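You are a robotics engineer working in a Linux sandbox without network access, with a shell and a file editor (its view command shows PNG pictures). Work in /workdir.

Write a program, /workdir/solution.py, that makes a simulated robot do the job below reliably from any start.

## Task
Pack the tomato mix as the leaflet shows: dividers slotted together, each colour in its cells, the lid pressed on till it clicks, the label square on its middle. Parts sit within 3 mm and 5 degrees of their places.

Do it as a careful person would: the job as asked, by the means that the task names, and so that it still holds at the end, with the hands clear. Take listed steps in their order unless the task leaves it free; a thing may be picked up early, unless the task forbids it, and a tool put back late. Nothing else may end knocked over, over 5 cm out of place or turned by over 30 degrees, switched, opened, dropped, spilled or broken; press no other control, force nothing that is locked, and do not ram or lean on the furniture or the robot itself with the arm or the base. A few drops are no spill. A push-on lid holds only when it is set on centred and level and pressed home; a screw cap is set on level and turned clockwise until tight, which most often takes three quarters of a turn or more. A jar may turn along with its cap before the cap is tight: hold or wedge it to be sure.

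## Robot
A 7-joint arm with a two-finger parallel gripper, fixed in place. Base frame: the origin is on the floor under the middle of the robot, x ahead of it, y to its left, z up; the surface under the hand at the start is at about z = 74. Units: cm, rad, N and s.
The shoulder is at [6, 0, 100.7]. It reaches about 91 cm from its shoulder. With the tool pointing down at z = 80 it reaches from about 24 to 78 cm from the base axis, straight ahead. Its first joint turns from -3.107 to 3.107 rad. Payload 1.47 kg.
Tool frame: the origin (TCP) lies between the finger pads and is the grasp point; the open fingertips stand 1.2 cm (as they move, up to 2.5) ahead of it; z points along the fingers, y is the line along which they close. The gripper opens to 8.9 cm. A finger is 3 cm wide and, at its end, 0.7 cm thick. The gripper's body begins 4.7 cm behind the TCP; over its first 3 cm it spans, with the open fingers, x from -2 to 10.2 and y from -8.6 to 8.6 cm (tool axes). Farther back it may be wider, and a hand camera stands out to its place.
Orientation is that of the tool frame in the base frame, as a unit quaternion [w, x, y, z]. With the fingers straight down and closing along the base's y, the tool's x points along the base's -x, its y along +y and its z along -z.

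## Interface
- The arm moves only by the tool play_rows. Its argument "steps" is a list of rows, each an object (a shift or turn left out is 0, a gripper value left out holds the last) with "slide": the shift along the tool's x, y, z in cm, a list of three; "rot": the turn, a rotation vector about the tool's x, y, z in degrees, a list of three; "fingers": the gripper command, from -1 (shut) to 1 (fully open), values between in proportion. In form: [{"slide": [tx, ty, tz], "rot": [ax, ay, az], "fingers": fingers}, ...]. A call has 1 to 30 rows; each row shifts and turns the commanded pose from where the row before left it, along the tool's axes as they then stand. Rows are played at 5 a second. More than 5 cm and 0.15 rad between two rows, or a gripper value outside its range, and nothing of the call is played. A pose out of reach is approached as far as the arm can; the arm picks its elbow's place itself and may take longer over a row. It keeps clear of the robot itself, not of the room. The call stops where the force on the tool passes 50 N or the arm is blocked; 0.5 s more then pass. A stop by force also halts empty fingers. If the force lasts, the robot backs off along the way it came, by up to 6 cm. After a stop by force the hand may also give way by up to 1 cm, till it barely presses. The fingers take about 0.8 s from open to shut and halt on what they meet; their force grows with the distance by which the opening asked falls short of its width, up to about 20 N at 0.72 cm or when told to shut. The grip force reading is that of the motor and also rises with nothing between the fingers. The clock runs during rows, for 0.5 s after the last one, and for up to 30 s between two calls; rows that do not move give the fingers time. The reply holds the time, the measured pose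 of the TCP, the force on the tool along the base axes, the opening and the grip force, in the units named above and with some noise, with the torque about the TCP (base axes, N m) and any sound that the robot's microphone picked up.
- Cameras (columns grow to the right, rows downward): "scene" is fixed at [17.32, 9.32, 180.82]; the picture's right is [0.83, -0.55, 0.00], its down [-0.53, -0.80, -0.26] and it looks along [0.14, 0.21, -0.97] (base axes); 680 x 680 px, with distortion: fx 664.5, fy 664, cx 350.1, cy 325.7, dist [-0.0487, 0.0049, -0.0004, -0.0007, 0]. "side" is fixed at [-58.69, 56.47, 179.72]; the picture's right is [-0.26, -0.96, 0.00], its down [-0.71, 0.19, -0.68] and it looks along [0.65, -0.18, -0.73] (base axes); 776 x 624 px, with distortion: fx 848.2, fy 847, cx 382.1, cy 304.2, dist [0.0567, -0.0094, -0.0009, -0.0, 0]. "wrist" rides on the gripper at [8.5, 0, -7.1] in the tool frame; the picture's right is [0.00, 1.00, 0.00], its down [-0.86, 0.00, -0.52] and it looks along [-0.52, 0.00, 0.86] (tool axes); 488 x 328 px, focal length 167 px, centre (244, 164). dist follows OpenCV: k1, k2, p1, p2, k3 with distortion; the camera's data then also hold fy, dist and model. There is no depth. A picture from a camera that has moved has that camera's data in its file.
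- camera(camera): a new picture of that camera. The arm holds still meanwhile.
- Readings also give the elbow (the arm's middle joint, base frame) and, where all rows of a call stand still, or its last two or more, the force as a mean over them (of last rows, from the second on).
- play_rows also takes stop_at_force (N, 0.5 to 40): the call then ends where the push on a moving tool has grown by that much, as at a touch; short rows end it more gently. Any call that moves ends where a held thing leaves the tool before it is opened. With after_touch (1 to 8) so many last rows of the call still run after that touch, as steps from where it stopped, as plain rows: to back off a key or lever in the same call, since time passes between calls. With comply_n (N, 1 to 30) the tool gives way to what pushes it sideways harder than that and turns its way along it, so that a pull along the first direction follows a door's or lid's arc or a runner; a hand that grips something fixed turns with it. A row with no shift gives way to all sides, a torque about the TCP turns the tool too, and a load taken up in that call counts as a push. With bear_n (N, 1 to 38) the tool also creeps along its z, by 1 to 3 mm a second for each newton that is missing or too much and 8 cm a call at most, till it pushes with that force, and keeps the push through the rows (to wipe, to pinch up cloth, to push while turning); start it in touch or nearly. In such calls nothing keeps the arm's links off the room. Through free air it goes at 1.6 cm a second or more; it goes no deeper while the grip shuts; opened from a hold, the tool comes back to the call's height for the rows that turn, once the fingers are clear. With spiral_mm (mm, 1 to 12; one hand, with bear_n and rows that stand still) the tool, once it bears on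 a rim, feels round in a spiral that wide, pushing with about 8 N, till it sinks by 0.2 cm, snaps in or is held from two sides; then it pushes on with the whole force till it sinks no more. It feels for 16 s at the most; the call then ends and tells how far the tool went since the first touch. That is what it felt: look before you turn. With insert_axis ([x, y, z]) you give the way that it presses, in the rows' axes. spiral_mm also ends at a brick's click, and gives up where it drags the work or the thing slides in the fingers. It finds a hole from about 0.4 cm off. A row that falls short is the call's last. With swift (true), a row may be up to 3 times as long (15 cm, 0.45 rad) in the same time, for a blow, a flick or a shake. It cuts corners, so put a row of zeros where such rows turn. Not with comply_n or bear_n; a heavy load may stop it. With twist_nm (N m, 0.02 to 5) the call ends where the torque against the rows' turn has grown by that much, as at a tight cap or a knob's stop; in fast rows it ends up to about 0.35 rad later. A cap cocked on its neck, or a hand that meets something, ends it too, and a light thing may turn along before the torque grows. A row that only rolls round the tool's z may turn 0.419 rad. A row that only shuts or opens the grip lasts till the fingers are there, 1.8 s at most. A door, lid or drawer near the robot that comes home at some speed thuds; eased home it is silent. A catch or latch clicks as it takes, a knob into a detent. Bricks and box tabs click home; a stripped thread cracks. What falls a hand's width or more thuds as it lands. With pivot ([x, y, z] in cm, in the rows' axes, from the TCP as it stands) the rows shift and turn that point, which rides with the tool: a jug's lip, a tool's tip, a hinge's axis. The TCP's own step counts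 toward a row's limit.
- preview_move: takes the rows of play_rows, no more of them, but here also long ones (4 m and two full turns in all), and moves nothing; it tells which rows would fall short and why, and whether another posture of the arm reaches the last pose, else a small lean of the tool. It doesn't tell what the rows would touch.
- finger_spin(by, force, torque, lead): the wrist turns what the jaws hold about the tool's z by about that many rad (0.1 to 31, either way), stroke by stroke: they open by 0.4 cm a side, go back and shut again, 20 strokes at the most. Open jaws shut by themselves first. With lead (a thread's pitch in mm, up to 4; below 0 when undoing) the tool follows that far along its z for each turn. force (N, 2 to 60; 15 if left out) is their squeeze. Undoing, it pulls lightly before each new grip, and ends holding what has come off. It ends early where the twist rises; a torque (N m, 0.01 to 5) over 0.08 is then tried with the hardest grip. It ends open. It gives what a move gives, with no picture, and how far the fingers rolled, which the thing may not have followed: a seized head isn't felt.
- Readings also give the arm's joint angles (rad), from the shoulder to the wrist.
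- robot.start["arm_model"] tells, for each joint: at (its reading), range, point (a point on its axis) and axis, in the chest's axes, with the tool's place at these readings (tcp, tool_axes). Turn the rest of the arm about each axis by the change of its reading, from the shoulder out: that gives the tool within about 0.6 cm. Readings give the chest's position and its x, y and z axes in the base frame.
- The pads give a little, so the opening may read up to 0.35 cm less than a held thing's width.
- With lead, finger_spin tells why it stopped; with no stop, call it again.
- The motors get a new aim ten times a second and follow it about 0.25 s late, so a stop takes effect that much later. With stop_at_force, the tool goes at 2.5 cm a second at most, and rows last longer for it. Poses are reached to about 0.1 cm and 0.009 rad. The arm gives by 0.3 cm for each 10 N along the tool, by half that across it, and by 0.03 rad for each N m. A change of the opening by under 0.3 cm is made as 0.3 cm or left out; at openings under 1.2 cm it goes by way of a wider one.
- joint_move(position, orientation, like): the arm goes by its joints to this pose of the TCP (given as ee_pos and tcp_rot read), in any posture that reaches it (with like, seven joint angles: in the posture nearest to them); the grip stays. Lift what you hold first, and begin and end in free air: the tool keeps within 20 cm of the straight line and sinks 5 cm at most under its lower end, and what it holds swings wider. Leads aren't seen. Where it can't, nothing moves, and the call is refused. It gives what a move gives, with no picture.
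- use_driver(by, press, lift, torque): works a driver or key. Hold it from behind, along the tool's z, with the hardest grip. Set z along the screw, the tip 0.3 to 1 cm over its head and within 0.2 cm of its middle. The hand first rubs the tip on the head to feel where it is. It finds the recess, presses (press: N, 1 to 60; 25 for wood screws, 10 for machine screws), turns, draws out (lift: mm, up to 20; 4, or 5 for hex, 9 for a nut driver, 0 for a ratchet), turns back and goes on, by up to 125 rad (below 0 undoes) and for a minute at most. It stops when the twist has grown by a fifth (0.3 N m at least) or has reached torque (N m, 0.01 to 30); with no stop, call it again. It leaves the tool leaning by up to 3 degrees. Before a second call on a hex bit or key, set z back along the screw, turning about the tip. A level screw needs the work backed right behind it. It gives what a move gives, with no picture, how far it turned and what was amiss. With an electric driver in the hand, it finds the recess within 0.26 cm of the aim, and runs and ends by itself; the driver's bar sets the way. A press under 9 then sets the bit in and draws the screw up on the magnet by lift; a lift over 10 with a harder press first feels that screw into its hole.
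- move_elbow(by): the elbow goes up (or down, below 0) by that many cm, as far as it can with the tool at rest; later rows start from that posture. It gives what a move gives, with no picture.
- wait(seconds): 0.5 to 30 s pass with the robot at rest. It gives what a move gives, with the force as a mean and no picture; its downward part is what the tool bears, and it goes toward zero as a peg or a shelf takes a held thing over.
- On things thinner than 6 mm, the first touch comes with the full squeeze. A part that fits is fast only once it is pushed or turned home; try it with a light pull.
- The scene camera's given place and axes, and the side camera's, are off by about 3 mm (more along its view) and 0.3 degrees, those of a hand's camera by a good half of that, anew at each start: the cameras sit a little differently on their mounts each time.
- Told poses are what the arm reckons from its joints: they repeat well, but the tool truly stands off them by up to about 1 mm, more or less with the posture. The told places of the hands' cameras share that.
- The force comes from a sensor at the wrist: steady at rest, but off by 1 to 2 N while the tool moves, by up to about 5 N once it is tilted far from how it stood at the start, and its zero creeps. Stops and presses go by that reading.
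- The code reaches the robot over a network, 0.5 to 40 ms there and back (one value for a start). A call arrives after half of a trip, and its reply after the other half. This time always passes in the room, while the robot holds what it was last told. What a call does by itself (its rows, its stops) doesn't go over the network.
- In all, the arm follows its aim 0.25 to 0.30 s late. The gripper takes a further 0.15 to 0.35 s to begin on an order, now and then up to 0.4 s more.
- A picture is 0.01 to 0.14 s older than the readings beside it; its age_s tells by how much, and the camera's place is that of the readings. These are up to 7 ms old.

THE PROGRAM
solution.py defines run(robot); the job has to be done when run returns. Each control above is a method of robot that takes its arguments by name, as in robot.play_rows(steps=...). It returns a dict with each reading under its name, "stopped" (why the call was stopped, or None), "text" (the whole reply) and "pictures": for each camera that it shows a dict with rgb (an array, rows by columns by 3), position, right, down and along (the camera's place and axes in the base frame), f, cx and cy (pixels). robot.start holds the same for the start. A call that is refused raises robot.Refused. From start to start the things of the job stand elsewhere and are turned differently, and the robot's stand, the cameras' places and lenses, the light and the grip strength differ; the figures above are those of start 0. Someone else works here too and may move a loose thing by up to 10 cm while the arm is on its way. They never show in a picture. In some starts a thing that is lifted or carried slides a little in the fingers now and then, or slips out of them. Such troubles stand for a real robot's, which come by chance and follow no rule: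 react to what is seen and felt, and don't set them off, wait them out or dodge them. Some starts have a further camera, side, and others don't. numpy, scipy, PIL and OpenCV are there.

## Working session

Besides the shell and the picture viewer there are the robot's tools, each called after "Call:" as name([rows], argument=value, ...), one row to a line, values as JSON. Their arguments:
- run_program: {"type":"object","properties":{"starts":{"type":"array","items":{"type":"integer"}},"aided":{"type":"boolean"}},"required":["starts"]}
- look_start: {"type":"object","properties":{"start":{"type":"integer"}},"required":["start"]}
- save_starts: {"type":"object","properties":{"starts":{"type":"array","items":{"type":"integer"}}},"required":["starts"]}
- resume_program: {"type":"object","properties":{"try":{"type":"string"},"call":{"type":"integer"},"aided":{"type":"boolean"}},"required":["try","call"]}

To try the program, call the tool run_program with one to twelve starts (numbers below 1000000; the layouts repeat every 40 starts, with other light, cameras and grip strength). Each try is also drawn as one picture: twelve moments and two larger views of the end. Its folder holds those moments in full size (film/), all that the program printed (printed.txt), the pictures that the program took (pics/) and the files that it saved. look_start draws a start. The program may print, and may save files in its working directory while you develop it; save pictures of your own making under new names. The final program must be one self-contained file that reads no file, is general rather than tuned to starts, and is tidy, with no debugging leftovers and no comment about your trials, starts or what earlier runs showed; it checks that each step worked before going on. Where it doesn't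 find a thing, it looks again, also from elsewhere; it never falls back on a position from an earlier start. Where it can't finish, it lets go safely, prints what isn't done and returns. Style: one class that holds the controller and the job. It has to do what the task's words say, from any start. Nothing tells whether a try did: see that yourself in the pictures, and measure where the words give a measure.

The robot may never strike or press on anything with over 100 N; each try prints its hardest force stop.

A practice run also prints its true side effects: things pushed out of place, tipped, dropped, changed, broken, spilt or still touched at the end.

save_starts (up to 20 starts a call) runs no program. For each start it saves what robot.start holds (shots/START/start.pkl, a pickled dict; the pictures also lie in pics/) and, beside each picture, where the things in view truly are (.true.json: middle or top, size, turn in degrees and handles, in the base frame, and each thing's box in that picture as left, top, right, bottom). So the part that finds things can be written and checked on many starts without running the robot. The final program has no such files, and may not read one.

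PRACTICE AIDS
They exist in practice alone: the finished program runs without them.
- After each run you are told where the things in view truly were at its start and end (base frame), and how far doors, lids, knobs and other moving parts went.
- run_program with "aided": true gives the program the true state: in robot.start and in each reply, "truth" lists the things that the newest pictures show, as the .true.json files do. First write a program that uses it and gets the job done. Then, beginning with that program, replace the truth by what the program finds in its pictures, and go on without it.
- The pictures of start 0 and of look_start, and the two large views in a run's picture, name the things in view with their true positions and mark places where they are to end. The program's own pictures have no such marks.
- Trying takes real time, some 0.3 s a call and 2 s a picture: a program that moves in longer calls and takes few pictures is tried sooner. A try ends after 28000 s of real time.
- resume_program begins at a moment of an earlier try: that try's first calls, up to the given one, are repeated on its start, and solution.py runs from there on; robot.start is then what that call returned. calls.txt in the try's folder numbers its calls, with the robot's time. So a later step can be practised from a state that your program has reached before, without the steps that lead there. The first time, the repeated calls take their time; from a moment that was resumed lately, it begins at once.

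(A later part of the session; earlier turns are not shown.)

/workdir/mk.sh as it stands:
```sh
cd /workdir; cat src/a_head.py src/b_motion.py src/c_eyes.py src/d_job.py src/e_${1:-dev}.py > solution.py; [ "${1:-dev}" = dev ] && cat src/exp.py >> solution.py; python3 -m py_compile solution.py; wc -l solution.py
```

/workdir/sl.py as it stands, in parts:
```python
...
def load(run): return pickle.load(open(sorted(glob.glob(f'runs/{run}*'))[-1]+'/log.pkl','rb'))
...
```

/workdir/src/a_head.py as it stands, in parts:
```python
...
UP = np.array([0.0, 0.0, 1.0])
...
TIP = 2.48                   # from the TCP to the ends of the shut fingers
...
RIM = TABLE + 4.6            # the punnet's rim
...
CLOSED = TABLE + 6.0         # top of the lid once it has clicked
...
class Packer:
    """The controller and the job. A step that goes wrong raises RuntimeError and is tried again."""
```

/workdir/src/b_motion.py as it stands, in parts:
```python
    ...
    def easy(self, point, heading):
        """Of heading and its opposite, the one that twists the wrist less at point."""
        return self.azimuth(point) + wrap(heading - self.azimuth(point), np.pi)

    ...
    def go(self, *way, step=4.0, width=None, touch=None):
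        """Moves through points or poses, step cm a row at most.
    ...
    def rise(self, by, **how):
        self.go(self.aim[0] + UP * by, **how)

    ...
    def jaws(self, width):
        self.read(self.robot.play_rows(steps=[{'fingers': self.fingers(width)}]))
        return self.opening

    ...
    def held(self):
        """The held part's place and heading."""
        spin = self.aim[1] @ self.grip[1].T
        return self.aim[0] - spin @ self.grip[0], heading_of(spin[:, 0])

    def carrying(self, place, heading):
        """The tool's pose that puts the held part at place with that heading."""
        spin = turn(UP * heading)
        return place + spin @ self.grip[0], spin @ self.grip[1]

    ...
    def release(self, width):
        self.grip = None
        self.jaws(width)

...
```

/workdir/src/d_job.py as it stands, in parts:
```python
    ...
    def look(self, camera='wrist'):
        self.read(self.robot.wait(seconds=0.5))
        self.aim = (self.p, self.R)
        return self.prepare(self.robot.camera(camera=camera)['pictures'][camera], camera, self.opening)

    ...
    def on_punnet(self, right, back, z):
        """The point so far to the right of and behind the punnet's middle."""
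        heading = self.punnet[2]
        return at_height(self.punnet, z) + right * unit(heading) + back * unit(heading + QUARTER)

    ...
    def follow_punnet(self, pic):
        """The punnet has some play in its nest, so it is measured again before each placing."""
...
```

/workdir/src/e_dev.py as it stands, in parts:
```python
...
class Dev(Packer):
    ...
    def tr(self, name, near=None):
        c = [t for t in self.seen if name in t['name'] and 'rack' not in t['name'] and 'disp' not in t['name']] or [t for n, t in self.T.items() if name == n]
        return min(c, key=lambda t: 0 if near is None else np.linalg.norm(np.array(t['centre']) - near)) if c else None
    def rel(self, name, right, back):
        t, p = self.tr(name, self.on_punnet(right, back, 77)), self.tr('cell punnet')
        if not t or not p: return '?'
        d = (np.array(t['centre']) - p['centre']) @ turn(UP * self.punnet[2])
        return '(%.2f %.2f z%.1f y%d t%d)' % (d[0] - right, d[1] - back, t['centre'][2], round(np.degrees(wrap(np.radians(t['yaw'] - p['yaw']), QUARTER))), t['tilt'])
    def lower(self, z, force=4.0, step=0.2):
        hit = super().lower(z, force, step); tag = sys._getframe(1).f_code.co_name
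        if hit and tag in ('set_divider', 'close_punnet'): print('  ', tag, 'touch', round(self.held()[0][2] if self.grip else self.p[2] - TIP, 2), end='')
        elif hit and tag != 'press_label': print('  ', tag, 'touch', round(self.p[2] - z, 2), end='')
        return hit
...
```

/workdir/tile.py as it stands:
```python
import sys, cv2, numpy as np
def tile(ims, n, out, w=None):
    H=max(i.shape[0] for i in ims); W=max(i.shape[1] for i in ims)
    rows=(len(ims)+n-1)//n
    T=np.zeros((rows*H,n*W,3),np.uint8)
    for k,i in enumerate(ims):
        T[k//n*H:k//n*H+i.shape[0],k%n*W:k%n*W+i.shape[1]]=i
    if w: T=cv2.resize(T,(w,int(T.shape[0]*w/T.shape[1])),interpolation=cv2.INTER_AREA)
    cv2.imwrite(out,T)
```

```bash
cd /workdir; cat src/d_job.py src/e_run.py
```

```text
    # ---------------------------------------------------------------- looking round

    def look(self, camera='wrist'):
        self.read(self.robot.wait(seconds=0.5))
        self.aim = (self.p, self.R)
        return self.prepare(self.robot.camera(camera=camera)['pictures'][camera], camera, self.opening)

    def lookout(self, aside=0.0):
        """A high pose from which the wrist camera takes in much of the table."""
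        heading = self.azimuth(self.centre) + aside
        return self.shoulder + 42 * unit(heading) + 8 * UP, hand(heading, 0.5 * unit(heading))

    def wide_views(self):
        """Pictures of the whole table: the last one from above, a fresh one, then the hand's own."""
        if self.overview is not None:
            yield self.overview
        away = self.azimuth(self.centre) - 1.4
        self.swing(self.shoulder + 33 * unit(away) + 5 * UP, hand(away))
        self.overview = self.look('scene')
        self.swing(*self.lookout())
        yield self.overview
        for aside in (0.0, -0.6, 0.6):
            self.go(self.lookout(aside))
            yield self.look()

    def find(self, spot, viewpoint, fit, size):
        """Spots a part from afar and measures it from close by.
        Gives the last picture, the part's place and its heading."""
        outline = corners((-size[0] / 2, size[0] / 2), (-size[1] / 2, size[1] / 2), (0,))
        for wide in self.wide_views():
            for _ in range(2):
                part = spot(wide, self.on_punnet(0, 0, TABLE), 52)
                if part is None:
                    break
                self.blank(wide, self.placed(outline, [*part[0][:2], part[1]], part[0][2]))
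                found = self.close_in(spot, viewpoint, fit, part)
                if found is not None:
                    return found
        raise RuntimeError('it is nowhere to be seen')

    def close_in(self, spot, viewpoint, fit, part):
        """Looks from viewpoint(place, heading), and follows the part if it has been moved."""
        for _ in range(4):
            try:
                pose = viewpoint(*part)
            except RuntimeError:
                return None
            self.travel(*pose, width=OPEN)
            pic = self.look()
            here = spot(pic, part[0], 1.5)
            exact = here and fit(pic, *here)
            if exact and apart(exact[0], part[0]) < 1.5 and abs(wrap(exact[1] - part[1], np.pi)) < 0.12:
                return (pic, *exact)
            moved = exact or spot(pic, part[0], 12)
            if moved is None or not exact and apart(moved[0], part[0]) < 0.2:
                return None
            part = moved
        return None

    def on_punnet(self, right, back, z):
        """The point so far to the right of and behind the punnet's middle."""
        heading = self.punnet[2]
        return at_height(self.punnet, z) + right * unit(heading) + back * unit(heading + QUARTER)

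    def from_punnet(self, points):
        """How far points lie to the right of and behind the punnet's middle."""
        return (points - at_height(self.punnet, 0)) @ turn(UP * self.punnet[2])[:, :2]

    def hide_punnet(self, pic):
        self.blank(pic, self.placed(corners((-10, 10), (-5.1, 5.1), (0, -4)), self.punnet, RIM))

    def find_punnet(self):
        """Measures the punnet from four sides, which also shows how the wrist camera really sits."""
        self.mount_error = np.zeros(6)
        self.swing(*self.lookout())
        self.look()
        for wide in self.wide_views():
            found = self.spot_punnet(wide, self.centre, 40)
            if found is None:
                continue
            place = found[0]
            heading = self.easy(place, found[1] + QUARTER) - QUARTER
            pics = []
            for twist, z in ((0, 16), (QUARTER, 22), (QUARTER, 13), (np.pi, 16)):
                self.go((at_height(place, TABLE + z), hand(heading + twist)))
                pics.append(self.look())
            found = self.spot_punnet(pics[1], place, 10)
            if found is None:
                continue
            guess = [*found[0][:2], heading + wrap(found[1] - heading, np.pi)]
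            x, share = self.fit_punnet(pics, self.fit_punnet(pics[1:2], guess)[0], calibrate=True)
            if share > 0.6:
                self.punnet, self.mount_error = x[:3], x[3:]
                return
        raise RuntimeError('the punnet is nowhere to be seen')

    def follow_punnet(self, pic):
        """The punnet has some play in its nest, so it is measured again before each placing."""
        x, share = self.fit_punnet([pic], self.punnet)
        if share > 0.5:
            self.punnet = x
        elif share < 0.25:
            self.punnet = None
            raise RuntimeError('the punnet is not where it was')

    # ---------------------------------------------------------------- dividers

    def divider_viewpoint(self, length, place, heading):
        """The pose that puts the wrist camera into a divider's plane, between its ends."""
        heading = self.easy(place, heading)
        back, height = (0.0, 8.4) if length == LONG else (5.0, 6.0)
        return self.pointing_at(place - back * unit(heading), height, heading, heading)

    def take_divider(self, length):
        def spot(pic, near, radius):
            self.hide_punnet(pic)
            return self.spot_divider(pic, near, radius, length, RACKED)

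        _, place, heading = self.find(spot, partial(self.divider_viewpoint, length),
                                      partial(self.fit_divider, length=length), (length, 2))
        heading = self.easy(place, heading)
        depth = 1.5 if length == LONG else 1.0
        self.pinch(*self.pointing_at(place - UP * depth, TIP, heading, heading), 2.2, 0.0, (0.1, 0.6))
        self.hold(place, heading)
        self.rise(5.0, step=1.5)

    def check_held_divider(self, pic, length):
        """Measures how the divider sits along the fingers by the end that the camera sees."""
        place, heading = self.held()
        way = unit(heading)
        beyond = (pic.origin - place) @ way > length / 2
        end = self.card_end(pic, place - UP * DIVIDER_HEIGHT * beyond, way, length / 2, 1.2)
        if end is not None:
            self.hold(place + way * (end - length / 2 + 0.14 * beyond), heading)

    def divider_is_in(self, length, right, heading):
        seat = self.on_punnet(right, 0, SEATED)
        self.travel(*self.divider_viewpoint(length, seat, heading), height=SEATED + 6, width=OPEN)
        pic = self.look()
        self.follow_punnet(pic)
        seat = self.on_punnet(right, 0, SEATED)
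        found = self.spot_divider(pic, seat, 1.0, length, SEATED, heading + np.radians([-4, -2, 0, 2, 4]))
        return found is not None and abs((found[0] - seat) @ unit(heading + QUARTER)) < 0.35

    def set_divider(self, length, right):
        """Lowers a divider between the punnet's ribs; a short one goes into the long one's slot."""
        across = length == SHORT
        heading = self.easy(self.on_punnet(right, 0, 0), self.punnet[2] + across * QUARTER)
        self.take_divider(length)
        above = RIM + DIVIDER_HEIGHT
        self.travel(*self.carrying(self.on_punnet(right, 0, above + 1.5), heading), step=3.0)
        pic = self.look()
        self.follow_punnet(pic)
        self.check_held_divider(pic, length)
        heading += wrap(self.punnet[2] - heading, QUARTER)
        lowest = SEATED + 1.0 * across
        for along, aside in ((0, 0), (-0.15, 0), (0.15, 0), (0, 0.15), (0, -0.15), (-0.35, 0), (0.35, 0)):
            top = self.on_punnet(right, 0, above + 0.4) + along * unit(heading) + aside * unit(heading + QUARTER)
            self.go(self.carrying(top, heading), step=1.0)
            self.lower(self.carrying(at_height(top, lowest - 0.5), heading)[0][2])
            if self.held()[0][2] < lowest + 0.3:
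                break
            self.go(self.carrying(top, heading), step=1.0)
        else:
            raise RuntimeError('it does not go in')
        self.release(1.4)
        self.rise(2.2, step=1.0)
        if across:
            self.go((self.on_punnet(right, 0, SEATED + 1.6 + TIP), hand(heading)), width=0.0)
            self.jaws(0.0)
            self.lower(SEATED + TIP - 0.5, step=0.3)
            home = self.p[2] < SEATED + TIP + 0.3
            self.rise(2.0)
            if not home:
                raise RuntimeError('it stands too high')
        if not self.divider_is_in(length, right, heading):
            raise RuntimeError('it is not seen in its place')

    # ---------------------------------------------------------------- tomatoes

    def roomy_heading(self, place, others):
        """A heading at which the open fingers come down clear of other tomatoes and the punnet."""
        def room(heading):
            pads = self.placed(corners((-1.3, 0, 1.3), (-3.3, 3.3), (0,)), [*place[:2], heading], 0)
            gaps = [apart(pad, other) - TOMATO for pad in pads for other in others]
            gaps += list(np.max(np.abs(self.from_punnet(pads)) - np.array(PUNNET[:2]) / 2, 1) - 0.8)
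            return min(gaps + [0.6])

        return max(self.azimuth(place) + np.radians([0, 30, -30, 60, -60, 90]), key=room)

    def take_tomato(self, colour):
        def spot(pic, near, radius):
            self.hide_punnet(pic)
            places = [place for place, seen in self.spot_tomatoes(pic, near, radius, IN_TRAY) if seen == colour]
            return (min(places, key=partial(apart, near)), 0.0) if places else None

        def viewpoint(place, _):
            return self.pointing_at(place - 3 * unit(self.azimuth(place)), 9.0, self.azimuth(place))

        def fit(pic, place, _):
            exact = self.fit_tomato(pic, place)
            return None if exact is None else (exact, 0.0)

        pic, place, _ = self.find(spot, viewpoint, fit, (4.4, 4.4))
        others = [other for other, _ in self.spot_tomatoes(pic, place, 8, IN_TRAY) if apart(other, place) > 2]
        heading = self.roomy_heading(place, others)
        self.pinch(*self.pointing_at(place - UP * 0.3, TIP, heading), 5.4, 3.15, (3.22, 3.9))
        self.hold(place, heading)
        self.rise(5.5, step=1.5)

    def tomato_is_in(self, colour, right, back):
        heading = self.punnet[2] + QUARTER
        self.travel(self.on_punnet(right, back - 5.5, CLEAR - 1), hand(heading), height=CLEAR - 3, width=OPEN)
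        cell = self.on_punnet(right, back, IN_CELL)
        return any(seen == colour and apart(place, cell) < 1.2
                   for place, seen in self.spot_tomatoes(self.look(), cell, 3, IN_CELL))

    def pack_tomato(self, column, row):
        """Lets a tomato down into its cell, with the fingertips just over the cell's walls."""
        colour, right, back = PLAN[column][row], PITCH * (column - 1.5), PITCH * (row - 0.5)
        self.take_tomato(colour)
        heading = self.punnet[2] + QUARTER
        self.travel(*self.carrying(self.on_punnet(right, back, RIM + 3), heading), height=RIM + 5, step=3.0)
        pic = self.look()
        self.follow_punnet(pic)
        place, held_heading = self.held()
        exact = self.fit_tomato(pic, place, self.R.T[:2])
        if exact is not None:
            self.hold(place + self.R[:, 0] * ((exact - place) @ self.R[:, 0]), held_heading)
        p, R = self.carrying(self.on_punnet(right, back, RIM + 1.5), heading)
        self.go((p, R), step=1.0)
        wall = SEATED if 0 < column < len(PLAN) - 1 else RIM
        tips = corners((-TIP_HALF, TIP_HALF), (-2.7, 2.7), (TIP,)) @ R.T
        self.lower(wall + 0.15 - tips[:, 2].min(), force=3.0, step=0.3)
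        self.release(4.0)
        self.rise(3.0, step=1.5)
        if not self.tomato_is_in(colour, right, back):
            raise RuntimeError('it is not seen in its cell')

    # ---------------------------------------------------------------- the lid

    def lid_grip(self, place, heading):
        """The most upright, central and square pinch of the lid's raised middle that is in reach."""
        inward = -np.sign(wrap(heading - self.azimuth(place)))
        options = product((0, 10, 20, 30, 38, 45, 50), (0, 2, 4), (0, 10, 20, 28, 35))
        for lean, offset, skew in sorted(options, key=lambda o: o[0] / 10 + 0.8 * o[1] + (o[2] / 10) ** 2):
            way, slope = heading + inward * np.radians(skew), np.sin(np.radians(lean))
            R = hand(way, unit(way) * np.radians(lean))
            tips = place - offset * unit(heading) + slope * unit(way) + UP * 1.1 * (1 + slope)
            p = tips - R[:, 2] * self.tip(BOSS)
            if self.reaches(p + UP * 3.5, R, 0.4):
                return p, R, 6.8 + 2.1 * min(1, skew / 25), lean <= 20 and not (offset or skew)
        raise RuntimeError('it is out of reach')

    def check_held_lid(self, pic, square):
        """Measures how the lid sits in the fingers. Held square, it can only slide along them."""
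        place, heading = self.held()
        found = self.fit_lid(pic, place, heading, min(1.0, self.opening / BOSS), 0.7)
        if found is not None and square:
            shift = (found[0] - place) @ unit(heading)
            self.hold(place + unit(heading) * shift * (abs(shift) > 0.3), heading)
        elif found is not None:
            self.hold(*found)

    def lift_lid(self, place, heading):
        """Picks the lid up and tells whether the grip is square enough to press it on with."""
        heading = self.easy(place, heading)
        p, R, width, square = self.lid_grip(place, heading)
        self.pinch(p, R, width, 0.0, (3.5, 6.5))
        self.hold(place, heading)
        self.go(self.aim[0] + UP * 1.5, self.aim[0] + UP * 3 - unit(self.azimuth(place)), step=1.0)
        self.check_held_lid(self.look(), square)
        return square

    def take_lid(self):
        """Takes the lid. One that is only just in reach is rested across the punnet and taken anew."""
        def spot(pic, near, radius):
            self.hide_punnet(pic)
            return self.spot_lid(pic, near, radius, TABLE)

        def viewpoint(place, heading):
            near = apart(place, self.shoulder) < 68
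            return self.pointing_at(place, 18.0, self.easy(place, heading) if near else self.azimuth(place))

        square = self.lift_lid(*self.find(spot, viewpoint, self.fit_lid, (LID[0] + 3, LID[1] + 3))[1:])
        place, heading = self.held()
        right, back = self.from_punnet(place)
        self.go(self.carrying(at_height(place, RIM + 2.2) - 2 * unit(self.azimuth(place)), heading),
                self.carrying(self.on_punnet(0.8 * right, 0.35 * back, RIM + 2.2), heading), step=3.0)
        if square:
            return
        heading = self.punnet[2] + QUARTER
        self.go(self.carrying(self.on_punnet(0, 0, RIM + 2), heading), step=3.0)
        self.lower(self.aim[0][2] - 3, force=2.5, step=0.3)
        place = at_height(self.held()[0], RIM)
        self.release(OPEN)
        self.travel(at_height(place, RIM + 13), hand(heading))
        self.lift_lid(*(self.fit_lid(self.look(), place, heading) or (place, heading)))

    def close_punnet(self):
        """Lowers the lid till its wall goes down over the rim, then presses till it clicks."""
        self.take_lid()
        heading = self.easy(self.on_punnet(0, 0, 0), self.punnet[2])
        self.go(self.carrying(self.on_punnet(0, 0, RIM + 2), heading), step=3.0)
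        pic = self.look()
        self.follow_punnet(pic)
        self.check_held_lid(pic, True)
        heading += wrap(self.punnet[2] - heading, np.pi)
        self.sounds = ''
        for right, back in ((0, 0), (0.25, 0), (-0.25, 0), (0, 0.2), (0, -0.2), (0.5, 0), (-0.5, 0)):
            above = self.carrying(self.on_punnet(right, back, RIM + 0.5), heading)
            self.go(above, step=1.0)
            self.lower(self.aim[0][2] - 2, force=3.0)
            if self.held()[0][2] < RIM - 0.3:
                self.go(self.aim[0] - UP * 2, step=0.1, touch=22)
            if 'snap' in self.sounds:
                self.release(6.8)
                self.rise(6.0)
                return
            self.go(above, step=1.0)
        raise RuntimeError('it does not click')

    # ---------------------------------------------------------------- the label

    def label_grip(self, hinge, heading):
        """A sideways pinch of the label's free end: the pose, a pose before it and its posture."""
        best = (np.inf,)
        for skew, pitch in np.radians([(0, 20), (0, 10), (0, 30), (10, 15), (20, 10), (30, 10)]):
            R = sideways(heading + skew * np.sign(wrap(self.azimuth(hinge) - heading)), pitch)
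            p = hinge - R[:, 2] * (TIP + 0.25 + TIP_HALF * np.sin(skew))
            before = p - 5 * unit(heading) + 8 * UP
            toward = self.azimuth(p - R[:, 2] * 27)
            for elbow, forearm in product((0, 0.4, 0.8, -0.4), (0, 1.2, -1.2)):
                seed = [toward - elbow / 2, 0.4, elbow, 1.7, forearm, 0.6, -QUARTER - forearm]
                q = self.inverse(p + 0.7 * unit(toward), R, seed)
                posture = None if q is None else self.inverse(before, R, q)
                if posture is None:
                    continue
                joints = self.forward(posture)[2]
                links = np.r_[np.linspace(joints[1], joints[3], 6), np.linspace(joints[3], joints[5], 6)]
                cost = (abs(elbow) + 2 * np.abs(posture - q).max()
                        + max(0, 15 - min(apart(point, MAST) for point in links))
                        + 3 * max(0, 0.35 - abs(q[5])) + 2 * max(0, np.abs(q[[4, 6]]).max() - 2.3))
                if cost < best[0]:
                    best = (cost, p, R, before, posture)
            if best[0] < 3:
                break
        if len(best) == 1:
            raise RuntimeError('it is out of reach')
        return best[1:]

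    def take_label(self):
        """Pinches the label's free end and peels it off. Gives the hinge at which its held part
        bends and that part's axes, both in the tool's frame."""
        def spot(pic, near, radius):
            return self.spot_label(pic, near, radius, DISPENSED, self.punnet[2] + np.radians(np.arange(-70, 71, 7)))

        def viewpoint(place, _):
            return self.pointing_at(place, 9.0, self.azimuth(place))

        _, place, heading = self.find(spot, viewpoint, self.fit_label, (7, 5))
        way = unit(heading + QUARTER)
        hinge = place - HINGE * way + UP * 0.05
        p, R, before, posture = self.label_grip(hinge, heading + QUARTER)
        self.go(self.aim[0] + 6 * (UP - unit(self.azimuth(place))), width=2.8)
        self.swing(before, R, posture)
        found = spot(self.look(), place, 12)
        if found is None or apart(found[0], place) > 1.0:
            raise RuntimeError('it is no longer where it was')
        self.go((p - R[:, 2] * 2.5, R), step=2.0)
        self.look()
        self.go((p, R), step=0.6)
        self.look()
        self.jaws(0.0)
        for degrees in (1.5, 3.0, 5.0):
            roll = turn(way * np.radians(degrees))
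            self.go((hinge + UP * 0.04 * degrees + roll @ (p - hinge), roll @ R), step=0.3)
        self.go((p + 2 * UP - 0.5 * way, R), step=0.5)
        self.go(before + 4 * UP, step=2.0)
        if spot(self.look(), place, 2) is not None:
            raise RuntimeError('it stayed on the dispenser')
        dipped = turn(unit(heading) * np.arcsin(R[2, 2])) @ turn(UP * heading)
        return R.T @ (hinge - p), R.T @ dipped

    def stick_label(self):
        """Lays the label's free part on the lid, rolls the held part down and presses it all on."""
        self.travel(self.on_punnet(0, 0, CLOSED + 10), hand(self.punnet[2] + QUARTER), width=OPEN)
        self.follow_punnet(self.look())
        hinge, axes = self.take_label()

        def pose(back, height, pitch, width=0.0):
            R = turn(UP * self.punnet[2]) @ turn([-np.radians(pitch), 0, 0]) @ axes.T
            return self.on_punnet(0, back - HINGE, CLOSED + height) - R @ hinge + R[:, 1] * width / 2, R

        self.swing(*pose(0, 14, 65))
        self.go(pose(1.6, 3, 65))
        self.look()
        self.go(pose(0.65, 1.8, 65), pose(0.1, 0.8, 70), pose(0, 0.2, 90), pose(0, 0.2, 100), step=0.6)
        self.look()
        for width in (0.6, 1.2, 1.8):
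            self.go(pose(0, 0.2, 100, width), width=width)
        self.go(pose(0, -0.25, 100, 1.8), step=0.15)
        self.go(pose(0, 0.2, 100, 1.8), pose(-1.6, 0.2, 100, 1.8), step=0.3)
        self.rise(3.0, step=1.0)

    def press_label(self):
        heading = self.punnet[2]
        self.jaws(0.0)
        for back in (1.4, 0.0, -1.4):
            self.go((self.on_punnet(0, back, CLOSED + TIP + 0.8), hand(heading)), step=2.0)
            self.lower(CLOSED + TIP - 0.8, force=5.0)
            self.rise(0.8)
        self.go((self.on_punnet(0, -3, CLOSED + 9), hand(heading + QUARTER)), width=OPEN)
        pic = self.look()
        self.follow_punnet(pic)
        middle = self.on_punnet(0, 0, CLOSED)
        found = self.spot_label(pic, middle, 4, CLOSED, heading + np.radians(np.arange(-14, 15, 7)))
        found = found and self.fit_label(pic, *found)
        if found is None:
            raise RuntimeError('it is not seen on the lid')
        if apart(found[0], middle) > 0.3 or abs(found[1] - self.punnet[2]) > np.radians(5):
            print('Not done: the label is on, but not square on the middle of the lid.')

    # ---------------------------------------------------------------- the job

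    def attempt(self, name, step):
        """Runs a step till it works, with a fresh look at the table after each mishap."""
        for _ in range(4):
            try:
                if self.punnet is None:
                    self.find_punnet()
                step()
                return True
            except (RuntimeError, self.robot.Refused) as mishap:
                print(f'{name}: {mishap}')
            self.overview = None
            try:
                self.let_go()
            except (RuntimeError, self.robot.Refused) as mishap:
                print(f'letting go: {mishap}')
        return False

    def run(self):
        self.find_punnet()
        steps = [('long divider', partial(self.set_divider, LONG, 0.0))]
        steps += [(f'short divider {k + 1}', partial(self.set_divider, SHORT, PITCH * (k - 1))) for k in range(3)]
        steps += [(f'{PLAN[column][row]} tomato in column {column + 1}', partial(self.pack_tomato, column, row))
                  for column, row in product(range(len(PLAN)), range(2))]
        steps += [('lid', self.close_punnet), ('label', self.stick_label), ('pressing the label', self.press_label)]
        for k, (name, step) in enumerate(steps):
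            if not self.attempt(name, step):
                print('Not done:', ', '.join(name for name, _ in steps[k:]))
                return
        print('The tomato mix is packed.')


def run(robot):
    Packer(robot).run()
```

```bash
cd /workdir; cat src/e_dev.py src/exp.py; cat off.py sl.py
```

```text
import pickle, sys, traceback
class Dev(Packer):
    def __init__(self, robot):
        self.log = []; self.T = {}; self.seen = []; self.t = 0; self.stepname = ''
        if robot.start['t'] > 5:
            run, call = RESUME; L = pickle.load(open(f'/workdir/runs/{run}/log.pkl', 'rb')); here = robot.start
            super().__init__(SimpleNamespace(start=pickle.load(open(f'/workdir/shots/{run.split("start")[1]}/start.pkl', 'rb')))); self.robot = robot
            self.read(here); self.aim = (self.p, self.R); self.calls = call
            for l in L[:2]: self.prepare(l['pic'], l['cam'], l['opening'])
            l = [l for l in L if l['call'] <= call + 1][-1]; self.punnet, self.mount_error, self.grip = l['punnet'], l['mount_error'], l['grip']; self.taken_at = l.get('taken_at')
            for k in L:
                if k['call'] <= call + 1:
                    for t in k['truth']: self.T[t['name']] = t
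            self.log = L[:2]
        else: super().__init__(robot); self.calls = 0
    def read(self, reply):
        self.t = reply['t']; self.calls = getattr(self, 'calls', -1) + 1
        if reply.get('heard'): print('   heard', reply['heard'], 'call', self.calls)
        return super().read(reply)
    def look(self, camera='wrist'):
        was = self.aim
        self.read(self.robot.wait(seconds=0.5)); self.aim = (self.p, self.R)
        r = self.robot.camera(camera=camera); self.calls += 1; tag = sys._getframe(1).f_code.co_name
        self.seen = r.get('truth', [])
        self.log.append(dict(tag=tag, step=self.stepname, cam=camera, pic=r['pictures'][camera], truth=self.seen, p=self.p, R=self.R, aim=was, opening=self.opening, call=self.calls,
                             punnet=self.punnet, mount_error=self.mount_error, grip=self.grip, taken_at=self.taken_at))
        for t in self.seen: self.T[t['name']] = t
        return self.prepare(r['pictures'][camera], camera, self.opening)
    def tr(self, name, near=None):
        c = [t for t in self.seen if name in t['name'] and 'rack' not in t['name'] and 'disp' not in t['name']] or [t for n, t in self.T.items() if name == n]
        return min(c, key=lambda t: 0 if near is None else np.linalg.norm(np.array(t['centre']) - near)) if c else None
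    def rel(self, name, right, back):
        t, p = self.tr(name, self.on_punnet(right, back, 77)), self.tr('cell punnet')
        if not t or not p: return '?'
        d = (np.array(t['centre']) - p['centre']) @ turn(UP * self.punnet[2])
        return '(%.2f %.2f z%.1f y%d t%d)' % (d[0] - right, d[1] - back, t['centre'][2], round(np.degrees(wrap(np.radians(t['yaw'] - p['yaw']), QUARTER))), t['tilt'])
    def lower(self, z, force=4.0, step=0.2):
        hit = super().lower(z, force, step); tag = sys._getframe(1).f_code.co_name
        if hit and tag in ('set_divider', 'close_punnet'): print('  ', tag, 'touch', round(self.held()[0][2] if self.grip else self.p[2] - TIP, 2), end='')
        elif hit and tag != 'press_label': print('  ', tag, 'touch', round(self.p[2] - z, 2), end='')
        return hit
    def check_held_divider(self, pic, length):
        a = self.held(); super().check_held_divider(pic, length); self.show('divider', a, 1.5)
    def check_held_lid(self, pic, square):
        a = self.held(); super().check_held_lid(pic, square); self.show('lid', a, -1.05)
    def show(self, name, a, dz):
        b = self.held(); t = self.tr(name, b[0])
        if t: print('   held corr %.2f err' % ((b[0] - a[0]) @ unit(a[1])), ((b[0] - UP * dz - t['centre']) @ turn(UP * b[1])).round(2), 'tilt', t['tilt'], end='')
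    def set_divider(self, length, right):
        super().set_divider(length, right); print('  =>', self.rel('long divider' if length == LONG else 'short divider', right, 0))
    def pack_tomato(self, column, row):
        super().pack_tomato(column, row); print('', self.rel('cocktail tomato', PITCH * (column - 1.5), PITCH * (row - .5)), end='\n' * (column + row == 4))
    def lid_grip(self, place, heading):
        r = super().lid_grip(place, heading); print('   lid r %.0f lean %.0f w %.1f' % (apart(place, self.shoulder), np.degrees(np.linalg.norm(unhand(r[1])[1])), r[2]), r[3], end=''); return r
    def label_grip(self, hinge, heading):
        r = super().label_grip(hinge, heading); t = self.tr('tomato label')
        print('\n   label skew %.0f pitch %.0f' % (np.degrees(wrap(heading_of(r[1][:, 2]) - heading)), np.degrees(np.arcsin(-r[1][2, 2]))), r[3].round(1), t and ((hinge + HINGE * unit(heading) - t['centre']) @ turn(UP * (heading - QUARTER))).round(2), end=''); return r
    def press_label(self):
        super().press_label(); print('  => label', self.rel('tomato label', 0, 0), 'lid', self.rel('domed lid', 0, 0))
    def attempt(self, name, step):
        self.stepname = name; self.marks = getattr(self, 'marks', []) + [(name, self.calls)]
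        return super().attempt(name, step)
    def let_go(self):
        print('   MISHAP at call', self.calls, 'log', len(self.log), self.p.round(1), self.q.round(1)); super().let_go()


def run(robot):
    j = Dev(robot)
    try: experiment(j) if robot.start['t'] > 5 else j.run()
    except Exception: print(traceback.format_exc())
    print('t', j.t, 'calls', j.calls, [c for _, c in getattr(j, 'marks', [])])
    pickle.dump(j.log, open('log.pkl', 'wb'))
    print(' ' * 2000)
RESUME = ('025_start7', 333)
def experiment(j):
    pic = j.look(); j.follow_punnet(pic)
    heading = j.easy(j.on_punnet(0, 0, 0), j.punnet[2])
    def st(tag):
        z = j.held()[0][2]; r = j.robot.wait(seconds=0.5); j.look(); t = j.tr('domed lid')
        print(tag, 'z %.2f' % z, j.rel('domed lid', 0, 0), t['foot_top_z'], j.opening, r['gripper_force'], r['ft_force'])
    above = j.carrying(j.on_punnet(0, 0, RIM + 0.5), heading)
    j.go(above, step=1.0); st('above'); Packer.lower(j, j.aim[0][2] - 2, force=3.0); st('3N')
    Packer.lower(j, j.aim[0][2] - 2, force=6.0); st('6N')
    j.go(above, step=1.0); j.jaws(4.9); st('light'); Packer.lower(j, j.aim[0][2] - 2, force=3.0); st('3N')
    j.go(j.aim[0] - UP * 2, step=0.1, touch=22); st('22N')
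import sys,glob,pickle,time,numpy as np,cv2
from tile import tile
src=''.join(open(f'src/{n}.py').read() for n in('a_head','b_motion','c_eyes','d_job'))+'''
    def __init__(self): pass
    @staticmethod
    def tip(w): return np.interp(w, [3.6, 4.5, 5.3, 6.7, 8.9], [2.48, 2.37, 2.28, 1.97, 1.28])
'''
exec(src)
def load(run):
    L=pickle.load(open(sorted(glob.glob(f'runs/{run}*'))[-1]+'/log.pkl','rb'))
    P=Packer(); P.gains={}; P.mount_error=np.zeros(6)
    W=[l for l in L if l['cam']=='wrist']
    P.mount=np.median([l['R'].T@(np.array(l['pic']['position'])-l['p']) for l in W],0)
    P.mount_axes=Rotation.from_matrix([np.array([l['pic'][k] for k in('right','down','along')])@l['R'] for l in W]).mean().as_matrix()
    c=[l for l in L if l['cam']=='scene'][0]['pic']; o,a=np.array(c['position']),np.array(c['along']); P.centre=o+a*(74-o[2])/a[2]
    T={}
    for l in L:
        for t in l['truth']: T.setdefault(t['name'],t)
        l['T']=dict(T); T={**T,**{t['name']:t for t in l['truth']}}; l['T']=T
    return P,L
def pic(P,l): return P.prepare(l['pic'],l['cam'],l['opening'])
def tag(L,t): return [l for l in L if l['tag']==t]
def tru(l,name,near=None):
    c=[t for t in l['truth'] if t['name']==name] or [l['T'][name]]
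    t=min(c,key=lambda t:0 if near is None else np.linalg.norm(np.array(t['centre'][:2])-near[:2]))
    return np.array(t['centre'],float),np.radians(t['yaw'])
def err(f,t,per=np.pi):
    if f is None: return 'None'
    d=(np.r_[f[0][:2],0]-np.r_[t[0][:2],0]); return '(%.2f %.2f %.1f%s)'%(d@unit(t[1]),d@unit(t[1]+np.pi/2),np.degrees(wrap(f[1]-t[1],per)),' v%.2f'%f[2] if len(f)>2 else '')
def calib(P,L):
    pic(P,tag(L,'over')[0]); V=tag(L,'punnet')[:4]; t=tru(V[0],'cell punnet')
    x,sh=P.fit_punnet([pic(P,l) for l in V],t[0]+[.3,.2,0],t[1]+.02,True); P.mount_error=x[3:]; return x,sh,t
def load2(run):
    P,L=load(run); pic(P,L[0]); P.mount_error=L[-1]['mount_error']; P.punnet=[l['punnet'] for l in L if l['punnet'] is not None][0]; return P,L
import sys,glob,pickle,cv2
from tile import *
# sl.py run scale ncol idx|tag[#k][:crop] ...
run,sc,n=sys.argv[1],float(sys.argv[2]),int(sys.argv[3])
ims=[]
def load(run): return pickle.load(open(sorted(glob.glob(f'runs/{run}*'))[-1]+'/log.pkl','rb'))
L=load(run)
for a in sys.argv[4:]:
    crop=None
    if a.startswith('@'): L=load(a[1:]); continue
    if ':' in a: a,c=a.split(':'); crop=list(map(int,c.split(',')))
    if a.isdigit(): l=L[int(a)]
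    else:
        t,_,k=a.partition('#'); l=[l for l in L if l['tag']==t][int(k or 0)]
    i=l['pic']['rgb'][...,::-1]
    if crop: i=i[crop[1]:crop[3],crop[0]:crop[2]]
    i=cv2.resize(i,None,fx=sc,fy=sc,interpolation=cv2.INTER_CUBIC)
    cv2.putText(i,a,(4,14),0,0.5,(255,0,255),1)
    ims.append(i)
tile(ims,n,'v/a.png')
```

```bash
cd /workdir; sed -i "s|sorted(glob.glob(f'runs/{run}\*'))\[-1\]|(glob.glob(f'runs/{run}') or sorted(glob.glob(f'runs/{run}*')))[-1]|" off.py sl.py; grep -n "glob" off.py sl.py | head; ls runs | tail -20; cat runs/025_start7/printed.txt | grep -v '^ *$' | cut -c1-400; sed -n 300,345p runs/025_start7/calls.txt | cut -c1-160; cat runs/027*/printed.txt | grep -v '^ *$' | cut -c1-300
```

```text
off.py:1:import sys,glob,pickle,time,numpy as np,cv2
off.py:10:    L=pickle.load(open((glob.glob(f'runs/{run}') or sorted(glob.glob(f'runs/{run}*')))[-1]+'/log.pkl','rb'))
sl.py:1:import sys,glob,pickle,cv2
sl.py:6:def load(run): return pickle.load(open((glob.glob(f'runs/{run}') or sorted(glob.glob(f'runs/{run}*')))[-1]+'/log.pkl','rb'))
016_start0
017_start0
018_start0
019_start18
020_start18
021_start18
022_start31
022_start38
022_start5
022_start8
023_start5
024_start5
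025_start0
025_start3
025_start31
025_start38
025_start7
025_start8
026_start7
027_start7
   held corr -0.14 err [ 0.09  0.07 -0.01] tilt 0   set_divider touch 77.97  => (-0.00 -0.10 z76.5 y0 t0)
   held corr -0.24 err [-0.19  0.03 -0.01] tilt 0   set_divider touch 78.97   set_divider touch 77.94  => (-0.10 0.02 z76.5 y0 t0)
   held corr -0.11 err [-0.17  0.08  0.  ] tilt 0   set_divider touch 78.96   set_divider touch 77.97  => (0.00 0.00 z76.5 y0 t0)
   held corr -0.16 err [-0.18  0.02  0.02] tilt 0   set_divider touch 78.98   set_divider touch 77.93  => (-0.00 -0.01 z76.5 y0 t0)
 (0.07 -0.12 z76.6 y-33 t0) (0.20 0.19 z76.6 y-14 t0) (-0.00 0.00 z76.6 y22 t0) (0.12 -0.18 z76.6 y22 t0) (-0.10 -0.10 z76.6 y-36 t0) (-0.01 0.01 z76.6 y-16 t0) (-0.00 -0.01 z76.6 y20 t0) (-0.11 -0.18 z76.6 y18 t0)
   lid r 77 lean 38 w 7.6 False   held corr 0.00 err [-0.21 -0.01  0.07] tilt 0   take_lid touch 1.02   lid r 50 lean 0 w 6.8 True   held corr 0.00 err [-0.03  0.05 -0.02] tilt 0   held corr 0.00 err [ 0.08  0.08 -0.01] tilt 1   close_punnet touch 78.44   close_punnet touch 78.49   close_punnet touch 78.54   close_punnet touch 78.53   close_punnet touch 78.58   close_punnet touch 78.55   close_pun
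   MISHAP at call 362 log 63 [55.6  8.1 82.4] [-0.4  0.4  0.6  2.1 -0.3  0.8 -1.2]
lid: it is nowhere to be seen
   MISHAP at call 381 log 67 [ 36.5  29.1 108.7] [ 0.5 -0.6  0.2  2.4  0.2  0.8 -0.2]
lid: it is nowhere to be seen
   MISHAP at call 396 log 71 [ 36.4  29.  108.7] [ 0.5 -0.6  0.2  2.4  0.2  0.8 -0.2]
lid: it is nowhere to be seen
   MISHAP at call 411 log 75 [ 36.2  29.1 108.6] [ 0.5 -0.6  0.2  2.4  0.2  0.8 -0.2]
Not done: lid, label, pressing the label
t 545.2 calls 413 [19, 85, 109, 133, 162, 180, 198, 216, 234, 252, 270, 288, 306]
300 390.7 s play_rows
301 392.0 s play_rows
302 393.2 s play_rows
303 394.4 s play_rows
304 395.9 s play_rows
305 396.9 s wait
306 396.9 s camera
307 401.4 s play_rows
308 402.4 s wait
309 402.4 s camera
310 406.3 s play_rows
311 407.1 s play_rows
312 409.2 s play_rows
313 411.1 s play_rows
314 412.9 s play_rows
315 414.0 s wait
316 414.0 s camera
317 415.9 s play_rows
318 420.1 s play_rows
319 422.5 s play_rows
320 423.4 s play_rows
321 424.8 s play_rows
322 427.6 s play_rows
323 428.6 s wait
324 428.6 s camera
325 430.1 s play_rows
326 430.9 s play_rows
327 433.0 s play_rows
328 434.9 s play_rows
329 436.2 s play_rows
330 437.2 s wait
331 437.2 s camera
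332 440.2 s play_rows
333 441.2 s wait
334 441.2 s camera
335 442.2 s play_rows
336 443.7 s play_rows
337 444.9 s play_rows
338 445.6 s play_rows
339 446.3 s play_rows
340 447.9 s play_rows
341 449.0 s play_rows
342 449.7 s play_rows
343 450.5 s play_rows
344 452.1 s play_rows
345 453.2 s play_rows
above z 79.10 (-0.10 -0.10 z80.2 y0 t0) [79.1, 81.3] 5.04 27.5 [-0.3, -0.1, 0.4]
3N z 78.51 (-0.10 0.00 z79.6 y0 t0) [78.5, 80.7] 5.04 27.9 [-0.3, -0.2, 0.7]
6N z 78.43 (-0.10 0.00 z79.5 y0 t0) [78.5, 80.6] 5.04 27.8 [-0.2, 0.1, 1.8]
light z 79.10 (-0.00 -0.10 z79.5 y0 t1) [78.4, 80.6] 5.04 3.5 [-0.2, -0.3, 0.5]
3N z 79.01 (-0.00 -0.10 z79.5 y0 t0) [78.5, 80.6] 5.04 2.8 [-0.5, -0.2, 0.5]
22N z 78.20 (-0.10 0.00 z79.5 y0 t0) [78.4, 80.5] 5.04 3.5 [-0.8, 0.0, 5.3]
t 469.9 calls 357 []
```

View /workdir/start0/pics/000_scene.png

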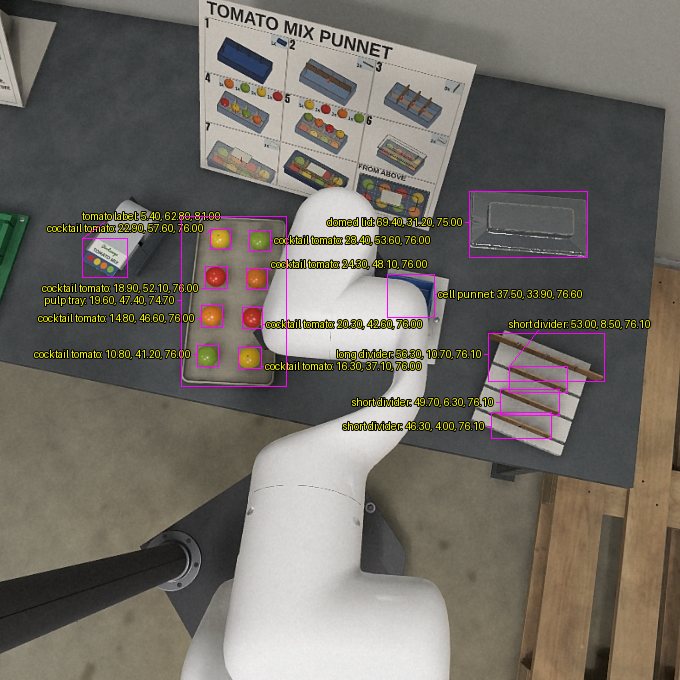

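```bash
cd /workdir; cat > src/exp.py <<'E'
RESUME = ('025_start7', 333)
def experiment(j):
    pic = j.look(); j.follow_punnet(pic)
    heading = j.easy(j.on_punnet(0, 0, 0), j.punnet[2])
    def st(tag):
        z = j.held()[0][2] if j.grip else j.p[2]-TIP; r = j.robot.wait(seconds=0.5); a=j.aim; j.look(); t = j.tr('domed lid')
        print(tag, 'z %.2f' % z, j.rel('domed lid', 0, 0), t['foot_top_z'], t['size'] if 'size' in t else '', j.opening, r['gripper_force'], r['ft_force'], j.sounds)
    above = j.carrying(j.on_punnet(0, 0, RIM + 0.5), heading)
    j.go(above, step=1.0); st('above'); Packer.lower(j, j.aim[0][2] - 2, force=3.0); st('3N')
    j.go(j.aim[0] - UP * 2, step=0.1, touch=22); st('22N')
    if 'snap' not in j.sounds:
        j.release(6.8); st('released'); j.rise(4); j.jaws(0); st('up')
        Packer.lower(j, CLOSED+TIP-1, force=3.0); st('3N')
        j.go(j.aim[0] - UP * 2, step=0.1, touch=22); st('22N')
        j.rise(5); st('up')
E
sh mk.sh
```

```text
1234 solution.py
```

Call:
resume_program(try="025_start7", call=333, aided=true)

```text
start 7: the program ran to its end; ended at 479 s after 37 calls; force stops 0; side effects: none; picture: runs/028_start7/film.png
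truly, at the start (base frame, cm): long divider middle [57.8, -25.3, 76.1], turned -96.0 degrees; short divider middle [45.9, -24.1, 76.1], turned -96.0 degrees; short divider middle [49.8, -24.5, 76.1], turned -96.0 degrees; short divider middle [53.8, -24.9, 76.1], turned -96.0 degrees; cocktail tomato middle [51.0, 26.4, 76.0], turned -179.0 degrees; cocktail tomato middle [64.5, 33.4, 76.0], turned -132.0 degrees; cocktail tomato middle [44.1, 33.1, 76.0], turned -85.0 degrees; cocktail tomato middle [57.8, 26.5, 76.0], turned -38.0 degrees; cocktail tomato middle [64.6, 26.6, 76.0], turned 9.0 degrees; cocktail tomato middle [50.9, 33.2, 76.0], turned 56.0 degrees; cocktail tomato middle [57.7, 33.3, 76.0], turned 103.0 degrees; cocktail tomato middle [44.2, 26.3, 76.0], turned 150.0 degrees; tomato label middle [47.0, 52.0, 81.0], turned -118.0 degrees; domed lid middle [80.5, -17.4, 75.0], turned 91.0 degrees; cell punnet middle [55.5, 7.5, 76.6], turned -90.0 degrees; divider rack middle [51.8, -24.7, 74.7], turned -96.0 degrees
truly, at the end (base frame, cm): long divider middle [55.6, 7.6, 76.5], turned 90.0 degrees; short divider middle [55.6, 2.7, 76.5], turned 0.0 degrees; short divider middle [55.6, 12.4, 76.5], turned 0.0 degrees; short divider middle [55.6, 7.5, 76.5], turned 0.0 degrees; cocktail tomato middle [52.9, 14.6, 76.6], turned 147.0 degrees; cocktail tomato middle [57.8, 0.4, 76.6], turned -162.0 degrees; cocktail tomato middle [53.0, 5.2, 76.6], turned -126.0 degrees; cocktail tomato middle [57.7, 9.8, 76.6], turned -68.0 degrees; cocktail tomato middle [58.1, 14.6, 76.6], turned -14.0 degrees; cocktail tomato middle [53.1, 0.3, 76.6], turned 20.0 degrees; cocktail tomato middle [57.9, 5.1, 76.6], turned 74.0 degrees; cocktail tomato middle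 [53.1, 9.9, 76.6], turned 112.0 degrees; tomato label middle [47.0, 52.0, 81.0], turned -118.0 degrees; domed lid middle [55.9, 7.6, 79.3], turned -90.0 degrees; cell punnet middle [55.6, 7.5, 76.6], turned -90.0 degrees; pulp tray middle [54.3, 29.9, 74.7], turned -89.0 degrees
] 
released z 79.06 (0.00 0.20 z79.4 y0 t2) [78.1, 80.7] [20.5, 10.8, 2.1] 6.84 0.0 [-0.4, -0.3, 0.4] 
up z 83.11 (0.00 0.20 z79.4 y0 t2) [78.1, 80.7] [20.5, 10.8, 2.1] 0.0 23.1 [-0.4, -0.5, 0.4] 
3N z 80.47 (0.00 0.20 z79.4 y0 t2) [78.1, 80.7] [20.5, 10.8, 2.1] 0.0 22.4 [-0.3, 0.0, 0.5] 
22N z 80.29 (0.00 0.30 z79.3 y0 t4) [77.8, 80.7] [20.5, 10.8, 2.1] 0.0 22.8 [0.9, 0.5, 2.9] 
up z 85.29 (-0.10 0.30 z79.3 y0 t4) [77.8, 80.7] [20.5, 10.8, 2.1] 0.0 22.7 [-0.5, -0.2, 0.2] 
t 479.4 calls 362 []
```

```bash
cd /workdir; grep -v '^ *$' runs/028*/printed.txt | cut -c1-200; python3 - <<'E'
import pickle
L=pickle.load(open('runs/028_start7/log.pkl','rb'))
print([ (i,l['tag']) for i,l in enumerate(L)])
for t in L[3]['truth']: print(t['name'],t['centre'],t.get('foot_top_z'),t['tilt'])
E
python3 sl.py 028_start7 1.4 2 2 3 4 5 6 7
```

```text
above z 79.10 (-0.10 0.00 z80.2 y1 t0) [79.1, 81.3] [20.5, 10.8, 2.1] 5.04 27.5 [-0.5, -0.3, 0.4] 
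3N z 78.60 (-0.10 0.00 z79.7 y1 t0) [78.6, 80.7] [20.5, 10.8, 2.1] 5.04 28.1 [-0.5, -0.6, 1.2] 
22N z 78.26 (0.00 0.30 z79.4 y0 t2) [78.1, 80.7] [20.5, 10.8, 2.1] 5.04 27.5 [-0.1, -0.5, 2.1] 
released z 79.06 (0.00 0.20 z79.4 y0 t2) [78.1, 80.7] [20.5, 10.8, 2.1] 6.84 0.0 [-0.4, -0.3, 0.4] 
up z 83.11 (0.00 0.20 z79.4 y0 t2) [78.1, 80.7] [20.5, 10.8, 2.1] 0.0 23.1 [-0.4, -0.5, 0.4] 
3N z 80.47 (0.00 0.20 z79.4 y0 t2) [78.1, 80.7] [20.5, 10.8, 2.1] 0.0 22.4 [-0.3, 0.0, 0.5] 
22N z 80.29 (0.00 0.30 z79.3 y0 t4) [77.8, 80.7] [20.5, 10.8, 2.1] 0.0 22.8 [0.9, 0.5, 2.9] 
up z 85.29 (-0.10 0.30 z79.3 y0 t4) [77.8, 80.7] [20.5, 10.8, 2.1] 0.0 22.7 [-0.5, -0.2, 0.2] 
t 479.4 calls 362 []
[(0, 'find_punnet'), (1, 'wide_views'), (2, 'experiment'), (3, 'st'), (4, 'st'), (5, 'st'), (6, 'st'), (7, 'st'), (8, 'st'), (9, 'st'), (10, 'st')]
long divider [55.7, 7.5, 76.5] [75.0, 78.0] 0
short divider [55.6, 2.7, 76.5] [75.0, 78.0] 0
short divider [55.6, 12.4, 76.5] [75.0, 78.0] 0
short divider [55.7, 7.5, 76.5] [75.0, 78.0] 0
cocktail tomato [53.0, 14.6, 76.6] [75.0, 78.2] 0
cocktail tomato [57.8, 0.4, 76.6] [75.0, 78.2] 0
cocktail tomato [53.1, 5.2, 76.6] [75.0, 78.2] 0
cocktail tomato [57.8, 9.8, 76.6] [75.0, 78.2] 0
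cocktail tomato [58.2, 14.5, 76.6] [75.0, 78.2] 0
cocktail tomato [53.2, 0.3, 76.6] [75.0, 78.2] 0
cocktail tomato [58.0, 5.1, 76.6] [75.0, 78.2] 0
cocktail tomato [53.2, 9.9, 76.6] [75.0, 78.2] 0
tomato label [47.0, 52.0, 81.0] [81.0, 81.1] 0
domed lid [55.6, 7.6, 80.2] [79.1, 81.3] 0
cell punnet [55.6, 7.5, 76.6] [74.6, 78.6] 0
pulp tray [54.3, 29.9, 74.7] [74.0, 75.4] 0
```

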